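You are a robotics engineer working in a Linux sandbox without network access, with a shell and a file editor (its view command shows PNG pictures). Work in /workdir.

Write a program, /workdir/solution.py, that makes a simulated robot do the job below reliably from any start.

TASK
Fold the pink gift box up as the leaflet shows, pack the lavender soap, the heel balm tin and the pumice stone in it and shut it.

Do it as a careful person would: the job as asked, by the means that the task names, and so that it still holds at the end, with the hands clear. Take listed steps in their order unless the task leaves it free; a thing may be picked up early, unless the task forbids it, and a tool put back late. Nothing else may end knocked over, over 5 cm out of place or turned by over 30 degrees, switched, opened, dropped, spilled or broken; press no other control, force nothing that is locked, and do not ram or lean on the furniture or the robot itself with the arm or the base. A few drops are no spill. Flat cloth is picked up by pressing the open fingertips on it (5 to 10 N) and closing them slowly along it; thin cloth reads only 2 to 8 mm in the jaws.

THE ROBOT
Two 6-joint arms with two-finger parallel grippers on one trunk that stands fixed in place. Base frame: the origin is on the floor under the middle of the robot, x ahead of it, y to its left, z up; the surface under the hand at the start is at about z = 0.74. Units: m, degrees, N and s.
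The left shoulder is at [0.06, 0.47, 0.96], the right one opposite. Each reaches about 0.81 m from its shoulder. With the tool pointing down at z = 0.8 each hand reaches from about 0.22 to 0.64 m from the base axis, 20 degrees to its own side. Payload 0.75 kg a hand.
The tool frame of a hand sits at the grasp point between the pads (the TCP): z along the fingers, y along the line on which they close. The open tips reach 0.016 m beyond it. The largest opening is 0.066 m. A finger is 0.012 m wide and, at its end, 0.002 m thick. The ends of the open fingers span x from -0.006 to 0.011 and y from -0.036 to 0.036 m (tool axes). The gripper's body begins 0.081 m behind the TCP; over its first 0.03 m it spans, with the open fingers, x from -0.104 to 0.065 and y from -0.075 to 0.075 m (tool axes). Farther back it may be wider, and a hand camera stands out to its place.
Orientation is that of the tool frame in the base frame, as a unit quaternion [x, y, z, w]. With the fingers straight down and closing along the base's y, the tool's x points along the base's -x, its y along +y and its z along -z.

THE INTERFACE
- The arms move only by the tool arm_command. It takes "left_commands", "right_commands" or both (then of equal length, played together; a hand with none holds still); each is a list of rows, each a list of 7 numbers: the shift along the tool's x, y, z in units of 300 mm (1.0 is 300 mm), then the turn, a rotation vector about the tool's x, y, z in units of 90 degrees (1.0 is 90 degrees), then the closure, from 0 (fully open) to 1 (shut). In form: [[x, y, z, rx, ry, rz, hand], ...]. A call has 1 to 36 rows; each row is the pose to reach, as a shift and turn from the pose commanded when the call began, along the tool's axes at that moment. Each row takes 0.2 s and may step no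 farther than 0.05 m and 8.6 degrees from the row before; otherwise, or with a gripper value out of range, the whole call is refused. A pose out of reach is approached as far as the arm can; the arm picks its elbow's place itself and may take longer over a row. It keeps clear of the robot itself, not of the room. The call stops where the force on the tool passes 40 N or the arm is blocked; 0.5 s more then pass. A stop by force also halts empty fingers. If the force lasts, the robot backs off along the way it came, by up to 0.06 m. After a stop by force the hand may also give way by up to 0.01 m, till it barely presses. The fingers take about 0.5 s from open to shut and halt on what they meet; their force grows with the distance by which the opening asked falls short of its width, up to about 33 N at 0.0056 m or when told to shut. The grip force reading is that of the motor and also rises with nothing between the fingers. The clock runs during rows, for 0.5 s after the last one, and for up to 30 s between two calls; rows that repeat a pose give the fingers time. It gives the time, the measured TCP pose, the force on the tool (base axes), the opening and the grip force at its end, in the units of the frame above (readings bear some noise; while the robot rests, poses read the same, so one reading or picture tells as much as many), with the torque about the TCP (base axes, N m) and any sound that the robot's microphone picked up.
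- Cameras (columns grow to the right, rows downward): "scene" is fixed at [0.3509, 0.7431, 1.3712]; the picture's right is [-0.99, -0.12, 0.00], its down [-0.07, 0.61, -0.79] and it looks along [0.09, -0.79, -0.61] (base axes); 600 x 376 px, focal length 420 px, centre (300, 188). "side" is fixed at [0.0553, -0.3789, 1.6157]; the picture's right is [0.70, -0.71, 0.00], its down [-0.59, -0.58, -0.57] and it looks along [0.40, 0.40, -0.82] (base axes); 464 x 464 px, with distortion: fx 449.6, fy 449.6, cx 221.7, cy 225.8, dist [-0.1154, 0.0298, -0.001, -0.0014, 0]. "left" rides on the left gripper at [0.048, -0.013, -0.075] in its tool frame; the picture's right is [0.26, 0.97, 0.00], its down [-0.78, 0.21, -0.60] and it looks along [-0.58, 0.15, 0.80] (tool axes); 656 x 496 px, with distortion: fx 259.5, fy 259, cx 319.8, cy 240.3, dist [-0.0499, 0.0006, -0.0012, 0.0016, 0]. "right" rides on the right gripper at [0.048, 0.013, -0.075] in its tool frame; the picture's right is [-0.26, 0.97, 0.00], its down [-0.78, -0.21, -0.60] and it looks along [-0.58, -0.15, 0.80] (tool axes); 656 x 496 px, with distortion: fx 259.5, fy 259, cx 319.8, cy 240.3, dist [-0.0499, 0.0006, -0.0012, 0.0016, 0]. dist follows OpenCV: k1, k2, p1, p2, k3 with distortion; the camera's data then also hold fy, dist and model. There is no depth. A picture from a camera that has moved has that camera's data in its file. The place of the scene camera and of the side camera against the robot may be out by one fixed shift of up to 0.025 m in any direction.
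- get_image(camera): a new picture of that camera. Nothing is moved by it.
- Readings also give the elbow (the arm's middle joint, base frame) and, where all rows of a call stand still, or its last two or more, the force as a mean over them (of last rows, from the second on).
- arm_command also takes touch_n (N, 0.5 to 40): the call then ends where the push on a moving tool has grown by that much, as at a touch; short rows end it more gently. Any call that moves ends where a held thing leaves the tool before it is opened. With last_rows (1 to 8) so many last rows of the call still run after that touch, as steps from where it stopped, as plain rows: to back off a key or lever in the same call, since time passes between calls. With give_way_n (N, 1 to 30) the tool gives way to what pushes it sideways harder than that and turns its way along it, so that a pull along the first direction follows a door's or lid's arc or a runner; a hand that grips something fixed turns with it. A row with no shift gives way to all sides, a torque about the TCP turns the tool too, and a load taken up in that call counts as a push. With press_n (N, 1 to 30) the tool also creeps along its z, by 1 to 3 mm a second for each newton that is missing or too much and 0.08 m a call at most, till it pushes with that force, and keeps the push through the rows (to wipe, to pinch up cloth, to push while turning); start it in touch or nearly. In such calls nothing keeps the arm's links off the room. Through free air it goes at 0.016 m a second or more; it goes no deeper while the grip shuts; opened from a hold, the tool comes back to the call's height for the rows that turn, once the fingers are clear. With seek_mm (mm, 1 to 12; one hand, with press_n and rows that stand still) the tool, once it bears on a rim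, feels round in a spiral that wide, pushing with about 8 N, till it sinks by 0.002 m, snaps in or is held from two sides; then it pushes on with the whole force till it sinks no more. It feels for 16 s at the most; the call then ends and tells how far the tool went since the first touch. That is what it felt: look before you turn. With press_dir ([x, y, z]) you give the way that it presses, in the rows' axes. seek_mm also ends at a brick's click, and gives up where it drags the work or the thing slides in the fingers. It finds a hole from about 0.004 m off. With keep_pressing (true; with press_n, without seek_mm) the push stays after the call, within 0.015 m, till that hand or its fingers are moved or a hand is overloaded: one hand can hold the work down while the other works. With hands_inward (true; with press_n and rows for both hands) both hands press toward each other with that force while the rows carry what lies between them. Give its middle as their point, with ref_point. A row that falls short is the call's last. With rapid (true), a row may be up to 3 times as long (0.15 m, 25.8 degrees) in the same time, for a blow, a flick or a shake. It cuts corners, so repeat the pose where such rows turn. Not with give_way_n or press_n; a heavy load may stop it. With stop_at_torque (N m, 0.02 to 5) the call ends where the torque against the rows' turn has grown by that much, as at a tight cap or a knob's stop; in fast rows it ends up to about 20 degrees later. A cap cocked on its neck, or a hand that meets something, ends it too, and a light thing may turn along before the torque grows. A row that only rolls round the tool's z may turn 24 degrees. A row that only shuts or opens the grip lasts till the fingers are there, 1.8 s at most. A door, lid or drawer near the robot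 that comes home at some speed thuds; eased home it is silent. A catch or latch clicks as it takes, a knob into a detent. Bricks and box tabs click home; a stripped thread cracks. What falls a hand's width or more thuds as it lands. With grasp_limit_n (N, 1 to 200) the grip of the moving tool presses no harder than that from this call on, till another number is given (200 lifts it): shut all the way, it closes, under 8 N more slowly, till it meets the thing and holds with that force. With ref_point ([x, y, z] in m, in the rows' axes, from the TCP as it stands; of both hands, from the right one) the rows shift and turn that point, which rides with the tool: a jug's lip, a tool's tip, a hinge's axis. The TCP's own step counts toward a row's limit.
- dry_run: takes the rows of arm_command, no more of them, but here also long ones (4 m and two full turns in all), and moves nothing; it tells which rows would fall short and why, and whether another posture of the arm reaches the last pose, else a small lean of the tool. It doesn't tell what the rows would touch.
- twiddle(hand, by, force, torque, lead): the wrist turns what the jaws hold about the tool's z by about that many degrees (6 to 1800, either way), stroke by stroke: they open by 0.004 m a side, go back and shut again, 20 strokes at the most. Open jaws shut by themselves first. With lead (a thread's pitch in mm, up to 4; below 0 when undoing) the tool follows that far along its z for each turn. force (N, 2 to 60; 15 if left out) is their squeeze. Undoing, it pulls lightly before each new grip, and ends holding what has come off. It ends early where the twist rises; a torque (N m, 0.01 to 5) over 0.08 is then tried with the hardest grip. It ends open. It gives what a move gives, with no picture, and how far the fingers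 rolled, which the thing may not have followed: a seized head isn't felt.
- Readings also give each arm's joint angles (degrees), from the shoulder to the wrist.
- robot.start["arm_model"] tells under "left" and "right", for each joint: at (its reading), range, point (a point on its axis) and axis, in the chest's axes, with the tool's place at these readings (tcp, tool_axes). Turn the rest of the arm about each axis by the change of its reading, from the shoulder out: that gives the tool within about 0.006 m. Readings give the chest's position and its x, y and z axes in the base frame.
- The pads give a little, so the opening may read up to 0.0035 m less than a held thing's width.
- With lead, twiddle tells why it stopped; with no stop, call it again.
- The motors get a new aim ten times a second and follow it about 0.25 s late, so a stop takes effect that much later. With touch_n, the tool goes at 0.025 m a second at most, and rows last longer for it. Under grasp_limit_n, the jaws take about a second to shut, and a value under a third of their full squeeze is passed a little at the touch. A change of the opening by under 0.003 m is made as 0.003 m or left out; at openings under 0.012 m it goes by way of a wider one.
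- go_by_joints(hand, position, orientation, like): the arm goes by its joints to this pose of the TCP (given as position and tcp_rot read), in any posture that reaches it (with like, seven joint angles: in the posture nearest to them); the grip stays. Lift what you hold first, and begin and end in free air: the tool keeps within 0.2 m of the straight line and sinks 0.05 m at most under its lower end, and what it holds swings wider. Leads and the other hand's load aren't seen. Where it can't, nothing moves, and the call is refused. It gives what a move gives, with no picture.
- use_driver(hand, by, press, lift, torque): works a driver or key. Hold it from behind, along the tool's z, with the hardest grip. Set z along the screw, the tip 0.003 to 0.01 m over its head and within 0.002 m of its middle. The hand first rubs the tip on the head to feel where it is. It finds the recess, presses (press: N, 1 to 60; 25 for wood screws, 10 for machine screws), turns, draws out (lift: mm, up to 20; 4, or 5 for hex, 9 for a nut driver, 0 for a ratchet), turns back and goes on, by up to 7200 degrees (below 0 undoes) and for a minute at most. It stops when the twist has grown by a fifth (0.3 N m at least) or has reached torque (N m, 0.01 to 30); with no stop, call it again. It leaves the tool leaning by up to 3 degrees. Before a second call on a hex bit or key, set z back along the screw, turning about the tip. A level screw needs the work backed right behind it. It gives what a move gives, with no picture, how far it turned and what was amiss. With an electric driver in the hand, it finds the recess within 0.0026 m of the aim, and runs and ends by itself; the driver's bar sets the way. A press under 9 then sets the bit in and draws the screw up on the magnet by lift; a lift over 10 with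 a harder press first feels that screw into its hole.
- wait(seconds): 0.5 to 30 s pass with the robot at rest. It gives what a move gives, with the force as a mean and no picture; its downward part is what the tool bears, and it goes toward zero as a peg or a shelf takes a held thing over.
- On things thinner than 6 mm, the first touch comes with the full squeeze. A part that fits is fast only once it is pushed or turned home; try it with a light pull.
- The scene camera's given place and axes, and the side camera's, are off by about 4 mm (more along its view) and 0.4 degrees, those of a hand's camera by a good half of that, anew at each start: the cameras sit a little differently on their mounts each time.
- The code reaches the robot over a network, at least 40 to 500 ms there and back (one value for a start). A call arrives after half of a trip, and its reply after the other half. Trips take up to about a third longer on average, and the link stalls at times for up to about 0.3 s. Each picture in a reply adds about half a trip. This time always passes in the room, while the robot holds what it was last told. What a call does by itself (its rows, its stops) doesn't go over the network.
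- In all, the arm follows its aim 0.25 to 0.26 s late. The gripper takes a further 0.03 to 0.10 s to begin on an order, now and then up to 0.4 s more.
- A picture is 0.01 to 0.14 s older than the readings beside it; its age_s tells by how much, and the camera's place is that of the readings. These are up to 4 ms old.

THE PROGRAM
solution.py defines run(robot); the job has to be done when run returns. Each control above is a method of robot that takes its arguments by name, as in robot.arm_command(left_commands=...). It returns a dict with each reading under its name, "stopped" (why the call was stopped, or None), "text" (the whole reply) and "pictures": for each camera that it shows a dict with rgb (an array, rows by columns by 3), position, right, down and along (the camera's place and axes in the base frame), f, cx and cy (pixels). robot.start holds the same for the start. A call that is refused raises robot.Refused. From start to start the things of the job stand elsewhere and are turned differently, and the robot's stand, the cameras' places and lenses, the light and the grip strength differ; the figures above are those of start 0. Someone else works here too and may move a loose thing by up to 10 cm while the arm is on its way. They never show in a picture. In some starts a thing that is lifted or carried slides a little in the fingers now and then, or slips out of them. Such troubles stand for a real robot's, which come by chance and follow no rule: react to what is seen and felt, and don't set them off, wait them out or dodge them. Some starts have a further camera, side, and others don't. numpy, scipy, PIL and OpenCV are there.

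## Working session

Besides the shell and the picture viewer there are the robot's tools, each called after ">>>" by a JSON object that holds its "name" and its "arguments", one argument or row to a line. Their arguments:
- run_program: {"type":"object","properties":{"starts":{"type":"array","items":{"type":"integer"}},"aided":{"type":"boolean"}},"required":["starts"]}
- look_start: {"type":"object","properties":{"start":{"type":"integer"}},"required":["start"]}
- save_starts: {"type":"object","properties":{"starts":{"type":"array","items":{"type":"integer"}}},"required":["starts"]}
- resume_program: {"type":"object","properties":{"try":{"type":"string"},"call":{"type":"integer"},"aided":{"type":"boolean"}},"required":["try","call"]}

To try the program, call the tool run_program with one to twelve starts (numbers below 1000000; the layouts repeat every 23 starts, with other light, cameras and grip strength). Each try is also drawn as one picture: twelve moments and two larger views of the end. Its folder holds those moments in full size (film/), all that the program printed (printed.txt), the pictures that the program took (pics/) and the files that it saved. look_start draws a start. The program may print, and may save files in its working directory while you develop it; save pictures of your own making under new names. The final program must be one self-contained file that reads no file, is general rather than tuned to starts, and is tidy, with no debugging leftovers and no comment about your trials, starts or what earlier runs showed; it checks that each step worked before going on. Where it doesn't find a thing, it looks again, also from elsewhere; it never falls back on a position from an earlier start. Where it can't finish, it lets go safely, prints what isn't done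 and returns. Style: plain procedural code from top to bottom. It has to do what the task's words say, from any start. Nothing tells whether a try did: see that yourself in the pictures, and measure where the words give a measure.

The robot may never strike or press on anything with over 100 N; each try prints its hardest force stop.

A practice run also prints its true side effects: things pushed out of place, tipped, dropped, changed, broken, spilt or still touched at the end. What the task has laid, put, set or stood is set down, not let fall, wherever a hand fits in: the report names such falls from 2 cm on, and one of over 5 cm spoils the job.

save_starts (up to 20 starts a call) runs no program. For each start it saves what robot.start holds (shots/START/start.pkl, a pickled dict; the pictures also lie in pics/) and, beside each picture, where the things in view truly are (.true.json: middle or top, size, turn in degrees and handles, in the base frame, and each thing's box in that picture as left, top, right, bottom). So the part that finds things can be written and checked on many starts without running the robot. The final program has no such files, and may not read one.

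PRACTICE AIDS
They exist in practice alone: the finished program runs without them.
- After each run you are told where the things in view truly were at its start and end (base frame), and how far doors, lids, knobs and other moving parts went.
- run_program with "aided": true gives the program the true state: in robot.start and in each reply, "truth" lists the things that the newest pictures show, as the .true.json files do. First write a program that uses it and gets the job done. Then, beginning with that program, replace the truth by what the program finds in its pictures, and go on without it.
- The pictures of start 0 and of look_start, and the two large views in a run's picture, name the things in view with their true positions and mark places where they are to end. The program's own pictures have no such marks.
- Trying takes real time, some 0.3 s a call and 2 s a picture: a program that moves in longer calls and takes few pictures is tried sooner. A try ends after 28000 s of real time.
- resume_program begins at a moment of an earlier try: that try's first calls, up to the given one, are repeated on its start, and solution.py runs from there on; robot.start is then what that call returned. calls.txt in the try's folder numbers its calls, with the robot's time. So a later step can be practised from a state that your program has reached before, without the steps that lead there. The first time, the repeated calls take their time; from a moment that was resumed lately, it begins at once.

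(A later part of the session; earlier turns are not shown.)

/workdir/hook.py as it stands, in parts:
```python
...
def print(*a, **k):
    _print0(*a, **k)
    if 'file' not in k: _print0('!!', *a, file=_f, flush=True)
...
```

```bash
cd /workdir && ./L 039_start13 170 lock_front | awk '/^S9/,0' | head -70
```

```text
S9 call 269 t=489 real=588 locking the inner wall
 35 pin [390.2 27.8 -0.1] err [3.2 1.8 -0.1] 367/0.93 nw=0(11) fbe=93(85)
.273 pin l tip [-3.4 55.2 13.5] err [-2.8 0.8 -2] F [-3.5 2.4 3.9] w=0.0 fw=50 wt=16 iw=2 [387 26 0]
.275 pin l tip [1.4 54.3 7.5] err [1.8 -0 1.8] F [-2.5 3 21.1] w=0.0 fw=49 wt=16 iw=2 [388 26 0]
.278 swing r tip [0.9 -175.5 131.4] err [1 -0.4 1.4] F [0.3 1.5 3.3] w=0.0 fw=49 wt=16 iw=1 [388 26 0]
.279 lock_front r tip [-3.1 -64 86.3] err [-3.1 2.2 0.3] F [-6.4 -7.7 1.4] w=0.0 fw=90 wt=20 iw=3 [388 26 0]
.280 lock_front r tip [-1.6 -64.1 54] err [-1.6 3.7 2.8] F [5.2 6.4 1.3] w=58.3 fw=91 wt=57 iw=10 [388 26 0]
 STOP 281 fold_front/lock_front stopped in row 15 (right hand): the held thing left the tool
.282 lock_front r tip [-0.1 -62.9 20] err [-0.1 1.4 -0.1] F [-1.9 -2.7 3.7] w=26.1 fw=90 wt=98 iw=52 [388 26 0]
.283 lock_front r tip [-0 -65.1 20.8] err [0 1.5 5.8] F [-7.9 -11 6.5] w=21.2 fw=90 wt=97 iw=60 [388 26 0]
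.284 lock_front r tip [0.2 -66.3 21.7] err [0.1 1.5 6.7] F [5.8 6.8 3] w=18.8 fw=89 wt=95 iw=65 [388 26 0]
.285 lock_front r tip [0.1 -66.7 22.4] err [0 3 7.4] F [2.5 6.3 5.3] w=18.3 fw=89 wt=94 iw=65 [388 26 0]
.286 lock_front r tip [0.2 -66.5 21.8] err [0.1 5.1 6.9] F [-5.5 -6.3 15.9] w=18.6 fw=89 wt=95 iw=65 [388 26 0]
.287 lock_front r tip [0 -66.4 21.1] err [-0.1 6.2 6.2] F [-4.8 -5.8 21.7] w=19.4 fw=89 wt=94 iw=66 [388 26 0]
.288 lock_front r tip [-0 -66.4 20.5] err [-0.1 6.1 5.6] F [-5 -6 25.4] w=20.6 fw=89 wt=94 iw=66 [388 26 0]
.289 lock_front r tip [-0 -66.3 19.2] err [-0.2 6.4 4.3] F [7.5 13.5 20.4] w=19.7 fw=89 wt=93 iw=67 [388 26 0]
.290 lock_front r tip [0.1 -66.1 18.1] err [-0.1 6.7 3.2] F [8.5 13.4 20] w=19.4 fw=89 wt=93 iw=68 [388 26 0]
.291 lock_front r tip [0.1 -65.8 16.9] err [-0 6.7 2] F [-5 -5.1 27.3] w=20.9 fw=89 wt=92 iw=68 [388 26 0]
.292 lock_front r tip [-2.5 -77.1 113.1] err [-2.4 -4.1 -2] F [-0.4 0.4 -3.8] w=39.7 fw=52 wt=54 iw=44 [388 26 0]
.293 lift l tip [0.2 59.6 103.4] err [0.4 2 -2.2] F [0.4 0.2 -4.3] w=0.0 fw=52 wt=54 iw=44 [388 26 0]
 37 survey [390.2 26.7 -0.2] err [2.2 0.7 -0.2] 464/0.95 fw=49(52) wt=57(54) iw=35(44) nw=0(11) fbe=93(85)
 38 pin [391.4 27.1 -0.2] err [3.4 1.1 -0.2] 287/0.89 iw=35(44) nw=0(11) fbe=93(85)
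.303 pin l tip [-2.5 54.6 14.1] err [-2 0.2 -1.4] F [-3.2 1.3 3] w=0.0 fw=52 wt=54 iw=44 [388 26 0]
.304 pin l tip [-1.1 53.1 7.6] err [-0.5 -1.2 2] F [-1.7 2.5 19.8] w=0.0 fw=52 wt=54 iw=44 [389 25 0]
 39 lock_front [391.4 24.6 -0.2] err [2.4 -0.4 -0.2] 343/0.99 fw=50(52) wt=60(54) iw=35(44) nw=0(11) fbe=93(85)
.307 swing r tip [-1.9 -173.5 127.7] err [-1.9 1.5 -2.4] F [-0.3 0.2 3.4] w=0.0 fw=52 wt=54 iw=44 [389 25 0]
.308 lock_front r tip [-4.5 -47.3 63.1] err [-4.4 -1.2 -5.9] F [-6.6 -6.7 1.1] w=0.0 fw=52 wt=54 iw=44 [389 25 0]
.309 lock_front r tip [-2.8 -66.2 50.8] err [-2.8 1.6 -0.4] F [6.5 6.4 -0.4] w=58.3 fw=-0 wt=59 iw=53 [389 25 0]
.310 lock_front r tip [-2.3 -66.7 16] err [-2.2 -2.1 -4.1] F [-6.5 -10.2 1.8] w=27.3 fw=16 wt=49 iw=40 [389 25 0]
.311 lock_front r tip [-0.2 -69.5 14.8] err [-0.2 -2.5 -0.2] F [-7.6 -11.6 1.9] w=0.0 fw=16 wt=49 iw=40 [389 25 0]
.312 lock_front r tip [-0.7 -68 15.2] err [-0.7 0.1 0.2] F [8.5 10.6 -4.1] w=0.0 fw=16 wt=49 iw=40 [389 25 0]
.313 lock_front r tip [-0.2 -70.4 14.8] err [-0.2 -0.4 -0.2] F [7.9 8.8 -3] w=0.0 fw=16 wt=49 iw=40 [389 25 0]
.314 lock_front r tip [-3.1 -77.3 4.6] err [-2.9 -5 -10.5] F [-6 -9.7 3] w=0.0 fw=16 wt=49 iw=40 [389 24 0]
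.315 lock_front r tip [-3.2 -77.2 3.8] err [-3 -3.8 -11.3] F [-6.6 -6.6 11.9] w=0.0 fw=15 wt=49 iw=40 [389 24 0]
.316 lock_front r tip [-2.9 -77 3.8] err [-2.7 -3.8 -11.4] F [-4 -5.5 15] w=0.0 fw=13 wt=49 iw=40 [389 24 0]
.317 lock_front r tip [-3.1 -77.3 3.7] err [-3 -3.9 -11.4] F [7.1 10.3 10.8] w=0.0 fw=12 wt=49 iw=40 [389 24 0]
.318 lock_front r tip [-3 -77.6 3.5] err [-3 -4.2 -11.5] F [7.9 10.4 10.6] w=0.0 fw=10 wt=49 iw=40 [389 24 0]
.319 lock_front r tip [-3 -77.4 3.6] err [-2.8 -4.1 -11.5] F [-4 -3.9 20.9] w=0.0 fw=8 wt=49 iw=40 [389 24 0]
.320 lock_front r tip [-1.1 -75.3 115.9] err [-1.1 -2.3 0.9] F [-0.9 -1.2 -2.9] w=39.7 fw=16 wt=46 iw=37 [389 24 0]
.321 lock_front r tip [-1 -73.4 121.5] err [-1 -0.9 0.5] F [0.4 -0.9 -2.9] w=0.0 fw=16 wt=46 iw=37 [389 24 0]
.322 lift l tip [-0.5 55.9 104.8] err [-0 -0.9 -0.8] F [0.7 0.2 -4.3] w=0.0 fw=16 wt=46 iw=37 [389 24 0]
 40 survey [391.6 25 -0.3] err [2.6 1 -0.3] 556/0.98 fw=13(16) wt=44(46) iw=42(37) nw=0(11) fbe=93(85)
 41 pin [392.5 27.3 -0.4] err [3.5 3.3 -0.4] 314/0.92 nw=0(11) fbe=93(85)
.330 pin l tip [-3.3 54.8 14.5] err [-2.8 0.4 -1] F [-2.7 3.2 2.3] w=0.0 fw=16 wt=46 iw=37 [389 24 0]
.331 pin l tip [-3.2 53.1 7.4] err [-2.5 -1.2 1.8] F [-6.1 4.1 22.9] w=0.0 fw=16 wt=46 iw=37 [390 23 0]
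 42 lock_front [392.6 23.8 -0.3] err [2.6 0.8 -0.3] 432/0.99 fw=13(16) wt=47(46) nw=0(11) fbe=93(85)
.334 swing r tip [1.1 -174.8 132.4] err [1.1 0.1 2.3] F [0.6 0.9 2] w=0.0 fw=16 wt=46 iw=37 [390 23 0]
.335 lock_front r tip [-6.2 -47 65] err [-6.1 -1 -4] F [-6.2 -6.3 1.4] w=0.0 fw=16 wt=46 iw=37 [390 23 0]
.336 lock_front r tip [-1.6 -68.4 46.5] err [-1.5 -0.6 -4.6] F [6.6 6.9 -2.6] w=58.3 fw=6 wt=46 iw=37 [390 23 0]
.337 lock_front r tip [-2.5 -67.2 15.5] err [-2.4 -2.6 -4.6] F [-7.3 -10.2 2.5] w=27.0 fw=16 wt=50 iw=41 [390 23 -1]
.338 lock_front r tip [0.7 -68.5 14.9] err [0.7 -1.5 -0.1] F [-8.4 -11 1.9] w=0.0 fw=16 wt=50 iw=41 [390 23 -1]
.339 lock_front r tip [0.3 -67.9 14.6] err [0.3 0.2 -0.4] F [8.5 10.9 -4.8] w=0.0 fw=16 wt=50 iw=41 [390 23 -1]
.340 lock_front r tip [-0.7 -69.7 14.9] err [-0.7 0.3 -0.2] F [7.9 9.7 -3.3] w=0.0 fw=16 wt=50 iw=41 [390 23 -1]
.341 lock_front r tip [-2 -78.6 4.6] err [-1.8 -6.4 -10.4] F [-7.6 -9.5 3.9] w=0.0 fw=16 wt=50 iw=41 [390 23 -1]
.342 lock_front r tip [-2 -78.6 4] err [-1.9 -5.3 -11.1] F [-5.2 -6.2 10] w=0.0 fw=13 wt=50 iw=41 [390 23 -1]
.343 lock_front r tip [-2 -78.5 4] err [-1.8 -5.2 -11.2] F [-3.9 -5.6 15.5] w=0.0 fw=11 wt=50 iw=41 [390 23 -1]
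.344 lock_front r tip [-2.3 -79 3.7] err [-2.3 -5.7 -11.3] F [7.2 9.5 11.7] w=0.0 fw=8 wt=50 iw=41 [390 23 -1]
.345 lock_front r tip [-1.7 -79.5 3.6] err [-1.7 -6.1 -11.4] F [7.3 9.3 10.4] w=0.0 fw=6 wt=50 iw=41 [390 23 -1]
.346 lock_front r tip [-2 -78.9 3.7] err [-1.8 -5.6 -11.4] F [-3.4 -6.1 21] w=0.0 fw=4 wt=50 iw=41 [390 23 -1]
.347 lock_front r tip [-2 -73.5 115.2] err [-2 -0.5 0.2] F [-0.4 -0.1 -4.2] w=40.3 fw=16 wt=46 iw=37 [390 23 -1]
.348 lock_front r tip [-0.2 -72.5 118.5] err [-0.2 0 -2.5] F [0.4 -0.9 -3.8] w=0.0 fw=16 wt=46 iw=37 [390 23 -1]
.349 lift l tip [-1.5 57.3 103.9] err [-0.8 -0.5 -1.8] F [-0.8 -0.8 -3.6] w=0.0 fw=16 wt=46 iw=37 [391 23 -1]
 43 survey [392.8 23.6 -0.6] err [1.8 0.6 0.4] 565/0.98 fw=13(16) wt=45(46) iw=40(37) nw=0(11) fbe=93(85)
 44 pin [393.5 25.9 -0.7] err [2.5 2.9 0.3] 318/0.94 nw=0(11) fbe=93(85)
.357 pin l tip [-1.4 55 15.1] err [-0.9 0.6 -0.5] F [-3.5 1.7 3.4] w=0.0 fw=16 wt=46 iw=37 [391 23 -1]
.358 pin l tip [-0.8 54.1 7.5] err [-0.3 -0.2 2] F [-0.3 -0.5 18.4] w=0.0 fw=16 wt=46 iw=37 [391 22 -1]
 45 lock_front [394 22.2 -0.6] err [3 0.2 0.4] 430/0.99 fw=13(16) wt=48(46) nw=0(11) fbe=93(85)
.361 swing r tip [-0.1 -175.7 131.1] err [-0.2 -0.7 1.1] F [-0.1 0.9 2.4] w=0.0 fw=16 wt=46 iw=37 [391 22 -1]
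.362 lock_front r tip [-4.9 -47.2 63.1] err [-4.7 -1.2 -5.9] F [-6 -6.6 1.2] w=0.0 fw=16 wt=46 iw=37 [391 22 -1]
.363 lock_front r tip [-2.7 -68.2 47.2] err [-2.6 -0.4 -4] F [7.2 7.3 -2.2] w=58.0 fw=6 wt=46 iw=37 [391 22 -1]
```

```bash
cd /workdir && ./L 039_start11 170 lock_front | awk '/^S9/,/^S10/' | head -60; ls old; ls runs | tr '\n' ' '
```

```text
S9 call 240 t=456 real=531 locking the inner wall
 31 pin [390.3 26.3 -0.4] err [6.3 1.3 -0.4] 214/0.81 
.244 pin l tip [-4.8 54.8 14.1] err [-4.2 0.4 -1.4] F [-3.8 3.1 3] w=0.0 fw=49 wt=16 iw=1 [384 25 0]
.246 pin l tip [-1.5 52.5 7.9] err [-0.9 -1.9 2.3] F [-4.3 5.6 23.3] w=0.0 fw=49 wt=16 iw=1 [385 24 0]
 32 lock_front [390 22.8 -0.3] err [5 -1.2 -0.3] 258/0.97 fw=49(49) wt=19(16) fbe=91(85)
.249 swing r tip [0.1 -174.1 128.9] err [0 0.9 -1.1] F [1.5 1.9 2.2] w=0.0 fw=49 wt=16 iw=1 [385 24 0]
.250 lock_front r tip [-2.9 -63 86.9] err [-2.9 3.2 0.8] F [-7.4 -6.9 1.5] w=0.0 fw=90 wt=20 iw=3 [386 23 0]
.251 lock_front r tip [-2.5 -63.9 54] err [-2.5 3.8 2.8] F [5 5.6 0.7] w=58.4 fw=90 wt=58 iw=10 [386 23 0]
 STOP 252 fold_front/lock_front stopped in row 15 (right hand): the held thing left the tool
.253 lock_front r tip [-1.1 -64.6 17.9] err [-1.1 -0 -2.1] F [-5.3 -4.2 3] w=27.5 fw=90 wt=96 iw=56 [387 24 0]
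.254 lock_front r tip [-0.9 -65.9 17.8] err [-0.8 1 2.8] F [-11.1 -15.6 7.7] w=22.5 fw=90 wt=93 iw=65 [387 24 0]
.255 lock_front r tip [-0.7 -68.3 19] err [-0.7 -0.2 3.9] F [4.1 4.8 2.5] w=17.2 fw=89 wt=84 iw=81 [387 24 0]
.256 lock_front r tip [-0.7 -69.5 19.6] err [-0.6 0.5 4.6] F [4.2 4.7 2.4] w=15.3 fw=89 wt=79 iw=89 [387 24 0]
.257 lock_front r tip [-0.6 -69.5 19.2] err [-0.6 2.3 4.2] F [-5.6 -6.8 13.2] w=15.3 fw=89 wt=78 iw=90 [387 24 0]
.258 lock_front r tip [-0.3 -69.6 18.3] err [-0.3 3.2 3.3] F [-3.9 -5.7 20.8] w=16.0 fw=89 wt=78 iw=90 [387 24 0]
.259 lock_front r tip [-0.2 -69.7 17.5] err [-0.2 3.1 2.5] F [-2.5 -4.6 23.9] w=16.8 fw=89 wt=76 iw=92 [387 24 0]
.260 lock_front r tip [-0.3 -70 15.9] err [-0.3 2.9 0.9] F [5.6 9.4 19.8] w=15.1 fw=89 wt=75 iw=95 [387 24 0]
.261 lock_front r tip [-0.4 -70.2 15] err [-0.6 2.8 0.1] F [7.5 10.4 18] w=14.7 fw=89 wt=75 iw=95 [387 24 0]
.262 lock_front r tip [-0.9 -70.3 11.7] err [-0.9 2.6 -3.3] F [-2.3 -2.6 23.1] w=16.0 fw=89 wt=74 iw=97 [387 24 0]
.263 lock_front r tip [-2.6 -73.4 112.8] err [-2.6 -0.4 -2.2] F [-0.8 -0.1 -3] w=39.7 fw=90 wt=77 iw=102 [387 24 0]
.264 lift l tip [-1.5 58.8 103.2] err [-1.3 0.9 -2.3] F [-0.1 1.6 -3.7] w=0.0 fw=90 wt=78 iw=101 [387 24 0]
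 33 survey [391.1 23.2 -0.5] err [4.1 -0.8 -0.5] 475/0.99 fw=90(90) wt=52(78) iw=27(101) fbe=91(85)
 34 pin [392.3 24 -0.6] err [5.3 -0 -0.6] 283/0.89 wt=51(78) iw=27(101) fbe=91(85)
.274 pin l tip [-2.5 54.2 13] err [-2 -0.2 -2.5] F [-3.7 2.5 2.6] w=0.0 fw=90 wt=78 iw=101 [387 24 0]
.276 pin l tip [-1.5 54.5 7.9] err [-0.9 0.2 2.2] F [-4.5 2 21.8] w=0.0 fw=90 wt=78 iw=101 [388 24 0]
 35 lock_front [391.6 22.4 -0.5] err [3.6 -1.6 -0.5] 357/0.99 fw=89(90) wt=49(78) iw=27(101) ns=83(90) fbe=91(85)
.279 swing r tip [-1.5 -175.3 129.5] err [-1.5 -0.3 -0.5] F [0.9 1.3 2.4] w=0.0 fw=90 wt=78 iw=101 [388 24 0]
.280 lock_front r tip [-3.7 -47.2 66.3] err [-3.6 -0 -4.6] F [-5.8 -5.6 1.5] w=0.0 fw=90 wt=78 iw=100 [388 24 0]
.281 lock_front r tip [-3.2 -68.3 45.3] err [-3.1 -0.4 -5.9] F [6.2 5.9 -4.1] w=58.4 fw=90 wt=79 iw=100 [388 24 0]
.282 lock_front r tip [-1.4 -67.1 15.7] err [-1.4 -2.5 -4.4] F [-6.7 -8 0.9] w=27.5 fw=90 wt=79 iw=100 [388 24 0]
 TXT 283 fold_front/lock_front heard: click, click
.283 lock_front r tip [1 -72.2 14.5] err [1.1 -5.1 -0.6] F [-12.5 -15.7 4.5] w=9.0 fw=90 wt=80 iw=100 [388 24 0]
.284 lock_front r tip [1.2 -71.3 115.5] err [1.3 1.7 0.5] F [0.3 -0.3 -3.4] w=40.3 fw=90 wt=80 iw=99 [388 24 0]
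.285 lock_front r tip [-1.2 -73.8 120.4] err [-1.1 -1.3 -0.7] F [0.2 0.3 -3.8] w=0.0 fw=90 wt=80 iw=99 [388 24 0]
.286 lift l tip [1.7 56.8 104.5] err [1.3 0.8 -1.1] F [-0.7 -0.1 -3.7] w=0.0 fw=90 wt=80 iw=99 [388 24 0]
 36 survey [392.8 22.6 -0.5] err [4.8 -1.4 -0.5] 458/0.99 fw=89(90) wt=54(80) iw=90(99) fbe=91(85)
S10 call 290 t=542 real=645 starting the crease of the far wing
A.pkl
B.pkl
C.pkl
D.pkl
D0.pkl
E.pkl
F.pkl
G.pkl
H.pkl
I.pkl
J.pkl
K.pkl
L.pkl
M.pkl
N.pkl
O.pkl
ana1.py
ana2.py
ana3.py
ana4.py
ana5.py
ana6.py
cal.pkl
lib0.py
lib1.py
p1_038.py
p2_038.py
p3_038.py
scan1.py
scan2.py
scan3.py
003_start0 004_start0 005_start6 006_start6 007_start14 008_start14 009_start14 010_start14 011_start6 012_start6 013_start6 014_start6 015_start6 016_start0 016_start14 016_start6 017_start6 018_start6 019_start6 020_start6 021_start6 022_start6 023_start6 024_start6 025_start6 026_start6 027_start6 028_start6 029_start6 030_start6 031_start6 032_start6 033_start6 034_start6 035_start6 036_start6 037_start6 038_start0 038_start11 038_start18 038_start8 039_start1 039_start11 039_start13 039_start2 039_start20 039_start5 
```

```bash
cd /workdir && grep -l click runs/*/log.txt runs/*/printed.txt 2>/dev/null; for f in $(grep -l click runs/0[0-3]*/log.txt | head -6); do echo "== $f"; grep -B7 -A4 click $f | cut -c1-190 | sed 's/  */ /g' | head -24; done
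```

```text
runs/030_start6/log.txt
runs/039_start11/log.txt
== runs/030_start6/log.txt
STOP 166 stopped in row 15 (right hand): the held thing left the tool; the commanded pose is now the measured one
 roll [ -0.9 -52.9 17.1] 25.8 2.9 [-3.5 -5.6 4.8] 90.5 97.8 55.7 90.0 91.0 90.0 90.5 box=[0.387, -0.008, 0.741],3.0,t0
 rock -5 [ 0.5 -55.2 17.9] 23.2 24.8 [-10.6 -11.2 7. ] 90.5 95.1 62.2 90.0 90.0 90.0 89.9 box=[0.388, -0.007, 0.742],3.0,t0
 rock 2 [ 1.1 -63.6 19.1] 14.3 22.8 [3.2 1.1 2. ] 88.9 75.5 94.6 89.6 89.5 90.0 88.9 box=[0.388, -0.007, 0.741],3.0,t0
 rock 8 [ 1.8 -66.5 19.8] 10.9 15.3 [4.8 4. 3. ] 89.6 69.9 106.7 89.6 89.6 90.0 88.8 box=[0.388, -0.007, 0.741],3.0,t0
 rock 3 [ 1.4 -67.6 18.6] 9.8 23.9 [-7.4 -8.4 15. ] 89.7 70.1 107.2 89.6 89.6 90.0 88.8 box=[0.388, -0.007, 0.741],3.0,t0
 rock -2 [ 1.2 -69.1 17.3] 8.4 24.0 [-4.9 -6.1 21.2] 90.4 73.5 106.8 89.9 89.9 90.0 88.5 box=[0.388, -0.007, 0.741],3.0,t0
 TXT 173 heard: click, click
 rock -7 [ 1.1 -69.1 16.3] 9.5 23.8 [-6.1 -7.2 25.5] 90.5 79.7 100.8 90.0 90.0 90.0 88.7 box=[0.388, -0.007, 0.741],3.0,t0
 rock 0 [ 1.6 -69. 16.2] 8.4 23.5 [ 6.6 7.9 23. ] 90.1 79.7 100.7 89.7 89.7 90.0 88.8 box=[0.388, -0.007, 0.741],3.0,t0
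 rock 5 [ 1.6 -68.5 16.4] 9.0 24.2 [ 8.8 9. 22.3] 89.6 79.9 100.5 89.6 89.6 90.0 88.8 box=[0.388, -0.007, 0.741],3.0,t0
 rock -5 [ 1. -69.3 14.4] 9.0 24.4 [-5.4 -7.5 31.1] 90.5 80.5 100.0 90.0 90.0 90.0 88.8 box=[0.388, -0.007, 0.741],3.0,t0
== runs/039_start11/log.txt
 . 275 pin/settle l tip [-2.7 54.9 13.2] err [-2.1 0.6 -2.3] F [-2.5 1.2 -2.5] w=0.0 fw=90 wt=78 iw=101 [387. 24. 0.]
 . 276 lock_front/pin l tip [-1.5 54.5 7.9] err [-0.9 0.2 2.2] F [-4.5 2. 21.8] w=0.0 fw=90 wt=78 iw=101 [388. 24. 0.]
 35 lock_front [391.6 22.4 -0.5] err [ 3.6 -1.6 -0.5] 357/0.99 fw=89(90) wt=49(78) iw=27(101) ns=83(90) fbe=91(85)
 . 279 lock_front/swing r tip [ -1.5 -175.3 129.5] err [-1.5 -0.3 -0.5] F [0.9 1.3 2.4] w=0.0 fw=90 wt=78 iw=101 [388. 24. 0.]
 . 280 fold_front/lock_front r tip [ -3.7 -47.2 66.3] err [-3.6 -0. -4.6] F [-5.8 -5.6 1.5] w=0.0 fw=90 wt=78 iw=100 [388. 24. 0.]
 . 281 fold_front/lock_front r tip [ -3.2 -68.3 45.3] err [-3.1 -0.4 -5.9] F [ 6.2 5.9 -4.1] w=58.4 fw=90 wt=79 iw=100 [388. 24. 0.]
 . 282 fold_front/lock_front r tip [ -1.4 -67.1 15.7] err [-1.4 -2.5 -4.4] F [-6.7 -8. 0.9] w=27.5 fw=90 wt=79 iw=100 [388. 24. 0.]
 TXT 283 fold_front/lock_front heard: click, click
 . 283 fold_front/lock_front r tip [ 1. -72.2 14.5] err [ 1.1 -5.1 -0.6] F [-12.5 -15.7 4.5] w=9.0 fw=90 wt=80 iw=100 [388. 24. 0.]
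 . 284 fold_front/lock_front r tip [ 1.2 -71.3 115.5] err [1.3 1.7 0.5] F [ 0.3 -0.3 -3.4] w=40.3 fw=90 wt=80 iw=99 [388. 24. 0.]
 . 285 fold_front/lock_front r tip [ -1.2 -73.8 120.4] err [-1.1 -1.3 -0.7] F [ 0.2 0.3 -3.8] w=0.0 fw=90 wt=80 iw=99 [388. 24. 0.]
 . 286 lock_front/lift l tip [ 1.7 56.8 104.5] err [ 1.3 0.8 -1.1] F [-0.7 -0.1 -3.7] w=0.0 fw=90 wt=80 iw=99 [388. 24. 0.]
```

```bash
cd /workdir && python3 - <<'E'
import pickle
s=pickle.load(open('runs/039_start11/s10.pkl','rb'))
for k,v in s['T'].items():
    if any(w in k for w in ('inner','wall top','front wall','tab','slot','pink')): print(k,v)
print(list(s['T']))
E
```

```text
pink gift box {'name': 'pink gift box', 'centre': [0.388, 0.024, 0.741], 'size': [0.183, 0.153, 0.003], 'yaw': 0.0, 'tilt': 0, 'foot_top_z': [0.74, 0.743]}
front wall {'name': 'pink gift box front wall', 'centre': [0.388, -0.053, 0.766], 'moves': 'turns', 'axis': [-1.0, 0.0, 0.0], 'pivot': [0.388, -0.053, 0.742], 'now': 89.5, 'shut_open': [90.0, 0.0]}
wall top {'name': 'pink gift box wall top', 'centre': [0.388, -0.05, 0.79], 'moves': 'turns', 'axis': [-1.0, 0.0, 0.0], 'pivot': [0.388, -0.053, 0.79], 'now': 80.4, 'shut_open': [90.0, 0.0]}
inner wall {'name': 'pink gift box inner wall', 'centre': [0.388, -0.046, 0.767], 'handles': [[0.388, -0.046, 0.751]], 'moves': 'turns', 'axis': [-1.0, 0.0, 0.0], 'pivot': [0.388, -0.047, 0.791], 'now': 98.6, 'shut_open': [90.0, 0.0]}
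['pink gift box', 'lavender soap', 'inside', 'heel balm tin', 'pumice stone', 'back wall', 'left side', 'left back ear', 'front wall', 'right side', 'right back ear', 'lid', 'wall top', 'left front ear', 'left lid wing', 'inner wall', 'lid flap', 'right lid wing', 'right front ear', 'leaflet']
```

```bash
cd /workdir && for s in 1 2 5 11 13 20; do ./L 039_start$s/ 130 2>/dev/null | awk '/^S(2|4|13|14|15) /{p=1;n=0} /^S(3|5|16) /{p=0} p && (/held/ || /survey/) && n<2 {printf "%s | ", $0; n++; if(n==2) print ""}' | sed -E 's/[0-9]+ survey \[[^]]*\] err \[[^]]*\]//g'; echo; done; ./L 039_start11 150 overfold | awk '/^S4 /,/^S5 /' | head -20
```

```text
S4 call 122 t=211 real=226 folding the near side
 14 pin [403.1 7.7 -0.1] err [5.1 -2.3 -0.1] 228/0.89 
.126 pin l tip [37.5 10.1 13.2] err [0.3 -0.7 -1.2] F [0.8 -0.1 2.3] w=0.0 ns=20 [398 10 0]
.127 pin l tip [37.1 10.6 5.6] err [-0.1 -0.2 1.2] F [-0.6 0.5 18.2] w=0.0 ns=20 [398 10 0]
 15 overfold [403.2 8.1 0] err [5.2 -1.9 0] 188/0.99 
.130 swing r tip [-112.2 -14.5 105.6] err [1.1 1.3 0.6] F [0.3 0.2 2.7] w=65.7 ns=20 [398 10 0]
.131 overfold r tip [-113.7 -16.6 8.9] err [-0.3 -0.7 -1.1] F [-0.5 -0.4 3.3] w=65.7 ns=20 [398 10 0]
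.132 overfold r tip [-53.3 -13.6 29.4] err [-3.2 2.3 3.9] F [-8.9 -8.9 11.8] w=23.1 ns=139 [398 10 0]
.133 overfold r tip [-51.3 -13.2 27] err [-3.8 2.7 5.9] F [-9.3 -10.2 15.9] w=23.3 ns=144 [398 10 0]
.134 overfold r tip [-50.1 -12.3 25.1] err [-3.3 3.5 6] F [-10.2 -11.9 14.6] w=23.3 ns=147 [398 10 0]
 held ns=152
.136 overfold r tip [-76.9 -17 98.2] err [-1 -1.1 0.3] F [0.3 -0.7 -3.4] w=65.7 ns=89 [399 10 0]
.137 lift l tip [37.3 11.2 113.9] err [0.2 0.8 -0.4] F [0.3 0.1 -3.7] w=0.0 ns=89 [399 10 0]
 16 survey [403 9 -0.2] err [4 -1 -0.2] 365/0.99 ns=83(89) nfe=-12(-23) nbe=-12(-23)
S5 call 141 t=247 real=265 folding the back ears in
```

```bash
cd /workdir && ./L 039_start11 150 'pack|grasp' | awk '/^S17 /,0' | head -40; cat off2.py | head -60
```

```text
S17 call 452 t=846 real=1012 packing the heel balm tin
 gifts 166 scene pumi [3.6 -14 3.4]
 gifts 167 right lave [6.8 -1 4.7] heel [4.3 -1.2 10] pumi [3.8 -0.8 0.9]
.456 swing r tip [53.8 -262.1 99] err [-0.2 0.5 1] F [-7.1 -1.8 0.4] w=65.7 [377 -38 1]
.457 pack r tip [53.4 -262.7 60.8] err [-0.6 -0.1 2.8] F [1.1 1.1 3] w=65.7 [377 -38 1]
.458 settle r tip [52.4 -262.3 57.4] err [-1.5 0.3 -0.6] F [-6.6 -2.2 2] w=65.7 [377 -38 1]
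 gifts 168 right lave [15.3 -12.4 76.4] heel [4.9 -0.7 3.2]
.460 pack r tip [56.1 -260.9 40.7] err [1.4 1.1 2.7] F [0.7 1.7 1.9] w=65.7 [377 -38 1]
.461 settle r tip [53.3 -263.8 37.6] err [-1.2 -1.6 -0.4] F [-4.2 -2.2 1.6] w=65.7 [377 -38 1]
.462 settle r tip [54.3 -262.9 36.2] err [-0.2 -0.7 -1.8] F [-5.8 -2.4 1.7] w=65.7 [377 -38 1]
.463 pack r tip [57 -260.9 9.9] err [2.3 1.2 2] F [1.1 0.6 2.8] w=65.7 [377 -38 1]
.464 settle r tip [55.3 -263.4 8.4] err [0.8 -1.1 0.4] F [-0.1 0.3 1.5] w=65.7 [377 -38 1]
.465 grasp r tip [53.7 -263.5 6.9] err [-0.7 -1.3 -1.1] F [1.3 1.6 1.7] w=48.5 [377 -38 1]
.466 pack r tip [54 -262.9 77.4] err [-0.4 -0.7 -0.6] F [0.8 -0.6 -4.6] w=48.5 [377 -38 1]
.467 swing r tip [-47.3 -17 82.7] err [-1.3 1.1 -0.3] F [-5 -7.5 -0.7] w=48.5 [377 -38 1]
 63 pack [381.6 -37.8 1.1] err [4.6 0.2 0.1] 272/1.00 wt=53(81) iw=90(98) nfe=83(90) nw=94(101) fbe=90(84)
.470 pack r tip [-45.8 -17.1 63.8] err [0.2 0.9 0.8] F [0.3 -0.4 2.6] w=48.5 [377 -38 1]
.471 pack r tip [-47.6 -20.2 8.8] err [-1.6 -2.2 -1.2] F [-2.5 -3.8 4.3] w=48.5 [377 -38 1]
.472 pack r tip [-48.4 -20.5 109] err [-2.4 -2.5 -1] F [-0.4 0.1 -3.2] w=65.9 [377 -38 1]
 gifts 171 right lave [11.1 0.1 21.8]
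 64 survey [382.2 -38.8 1] err [5.2 -0.8 0] 362/0.98 wt=53(81) iw=90(98) nfe=83(90) nw=94(101) fbe=90(84)
 gifts 175 scene pumi [3.6 -13.9 3.2]
 gifts 176 right lave [6.5 -1 5.2] pumi [4.1 -1 -1.1]
 gifts 177 right lave [6.1 -0.1 -0.4]
 gifts 178 right lave [7.8 -0.6 7.1] pumi [4.1 -0.1 3.3]
 gifts 179 right lave [-11.8 12.8 -50.8]
 gifts 180 right
!! packing the heel balm tin: the heel balm tin is not in sight
.489 back_off l tip [2.7 297.1 225.6] err [0 -0 0.1] F [1.1 -1.1 -2.2] w=65.9 [377 -38 1]
.490 back_off r tip [-17.2 -17.2 203.5] err [-0.1 0.6 1.1] F [0.3 -0.2 -0.8] w=65.9 [377 -38 1]
 65 survey [382.4 -38.6 1] err [5.4 -0.6 0] 363/0.99 wt=53(81) iw=90(98) nfe=83(90) nw=94(101) fbe=90(84)
 gifts 184 scene pumi [3.3 -12.4 5.1]
 gifts 185 right lave [6.8 -1.1 5] pumi [3.9 -0.7 0.7]
 gifts 186 right lave [5.5 -0.3 1.2]
 gifts 187 right lave [7.8 -1 9.8] pumi [4.2 -0.6 1.4]
 gifts 188 right lave [-12.2 13.1 -51.6]
 gifts 189 right
!! packing the heel balm tin: the heel balm tin is not in sight
.506 back_off l tip [2.4 297.2 224.5] err [-0.3 0.1 -0.1] F [-0.2 -0.9 0.1] w=65.9 [377 -38 1]
.507 back_off r tip [-14.9 -13.6 204.2] err [0.7 1.1 2.7] F [-5.5 -7.9 -1.4] w=65.9 [377 -38 1]
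"offline stand-in for the robot, with clearance checks: python3 off2.py START [steps]"
import sys,pickle,traceback
import main as M
from main import *
import vis0
from scipy.spatial import cKDTree
np.set_printoptions(linewidth=200,suppress=True,precision=1)
def boxpts(x0,x1,y0,y1,z0,z1,s=9):
    g=np.meshgrid(*[np.linspace(a,b,int(np.ceil((b-a)/s))+1) for a,b in ((x0,x1),(y0,y1),(z0,z1))]); P=np.stack([a.ravel() for a in g],1)
    return P[(np.isclose(P,[x0,y0,z0])|np.isclose(P,[x1,y1,z1])).any(1)]
BODY=np.vstack([boxpts(-25,25,-78,78,-97,-73),boxpts(-40,20,-28,28,-215,-97),boxpts(-118,-40,-25,25,-137,-95)])
def handpts(h,g):
    s=-1 if h=='left' else 1; F=[]
    for z in np.arange(16,-73,-6.):
        t=min(1,(16-z)/61); a=boxpts(1-29*t,10+18*t,g/2+5*t,g/2+2+27*t,z,z); F+=[a,a*[1,-1,1]]
    return np.vstack([BODY,boxpts(20,65,s*13-13,s*13+13,-92,-72)]),np.vstack(F)
def jointpts(h,q):
    arm,R,t,P=arms[h],np.eye(3),ZERO,[]
    for p,a,c in zip(arm['point'],arm['axis'],q-arm['at']):
        P.append(R@p+t); s=rotation(a*c); R,t=R@s,t+R@(p-s@p)
    return P
def cardpts(shape=None):
    P=outline(present_shape() if shape is None else shape)[0]; out=[]
    for k in range(15):
        e=P[SAMPLE_PANEL==k]; c=e.mean(0); out+=[c+(e-c)*s for s in (1,.75,.5,.25)]
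    return np.vstack(out)
def metrics(Q,card=None):
    m={}; W={}
    for h,(q,g) in Q.items():
        p,R,_=forward(h,q); b,f=[a@R.T+p for a in handpts(h,g)]; P=jointpts(h,q); k=h[0]; W[h]=A=np.vstack([b,f])
        m[k+'.reach']=606-np.linalg.norm(P[4]-P[1]); m[k+'.j5']=abs(np.degrees(q[4])); m[k+'.j46']=175-np.degrees(np.abs(q[[3,5]]).max()); m[k+'.j2']=70-np.degrees(q[1])
        m[k+'.table']=b[:,2].min()-740; m[k+'.platf']=np.linalg.norm(np.maximum(A[:,[0,2]]-[180,833],0),axis=1).min(); m[k+'.leaflet']=630-(A[A[:,1]>-40]@[1,0,-0.25]+185).max(initial=0)
        m[k+'.items']=np.linalg.norm(np.maximum(A[:,1:]-[-185,765],0),axis=1).min()
        if card is not None:
            T=cKDTree(card); m[k+'.card']=T.query(b)[0].min(); m[k+'.arm']=T.query(np.linspace(P[2],P[4],20))[0].min()-35
    if len(W)==2: m['hands']=cKDTree(W['left']).query(W['right'])[0].min()
    return m
LIM={'reach':12,'j5':17,'j46':8,'j2':3,'table':20,'platf':20,'leaflet':20,'card':10,'hands':20,'items':8,'arm':20}
def where(): return [f'{f.name}:{f.lineno}' for f in traceback.extract_stack() if 'main.py' in f.filename and f.name not in('go','move','call','achieve','start_crease','stand_up')][-3:]
class Fake:
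    Refused=KeyError
    def __init__(s,i):
        s.start=pickle.load(open(f'/workdir/shots/{i}/start.pkl','rb')); s.rep=dict(s.start,stopped=None,text=''); s.time=0; s.calls=0; s.pics=0; s.plans={}
    def put(s,h,q,g):
        p,R=forward(h,q)[:2]; s.rep.update({h+'_position':p/1000,h+'_tcp_rot':Rotation.from_matrix(R).as_quat(),h+'_joint angles':np.insert(np.degrees(q),2,0),h+'_gripper_width':max(g,s.thing())/1000})
    def thing(s):
        for f in traceback.extract_stack():
            if f.name=='pack': return s.width
        return 2
    def go_by_joints(s,hand,position,orientation,like): s.put(hand,np.radians(like)[JOINTS],66); return dict(s.rep)
    def arm_command(s,**k):
        plans={}
        for h in HANDS:
            if h+'_commands' in k:
                r=np.vstack([np.zeros(7),k[h+'_commands']]); n=len(r)-1; plans[h],s.plans[h]=s.plans[h][:n],s.plans[h][n:]; s.put(h,plans[h][-1]['aim'],plans[h][-1]['grip'])
                if np.linalg.norm(np.diff(r[:,:3],axis=0),axis=1).max()>0.048/0.3: print('step too long',where(),h,np.linalg.norm(np.diff(r[:,:3],axis=0),axis=1)*300)
                rr=Rotation.from_rotvec(r[:,3:6]*np.pi/2); t=np.degrees((rr[:-1].inv()*rr[1:]).magnitude().max())
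                if t>8.3: print('turn too long',t,where())
        worst={}; names=[f.name for f in traceback.extract_stack()]; card=cardpts() if box and 'shut' not in names and 'drag' not in names and 'slide' not in names else None
        for i in sorted(set(list(range(0,n,2))+[n-1])):
```

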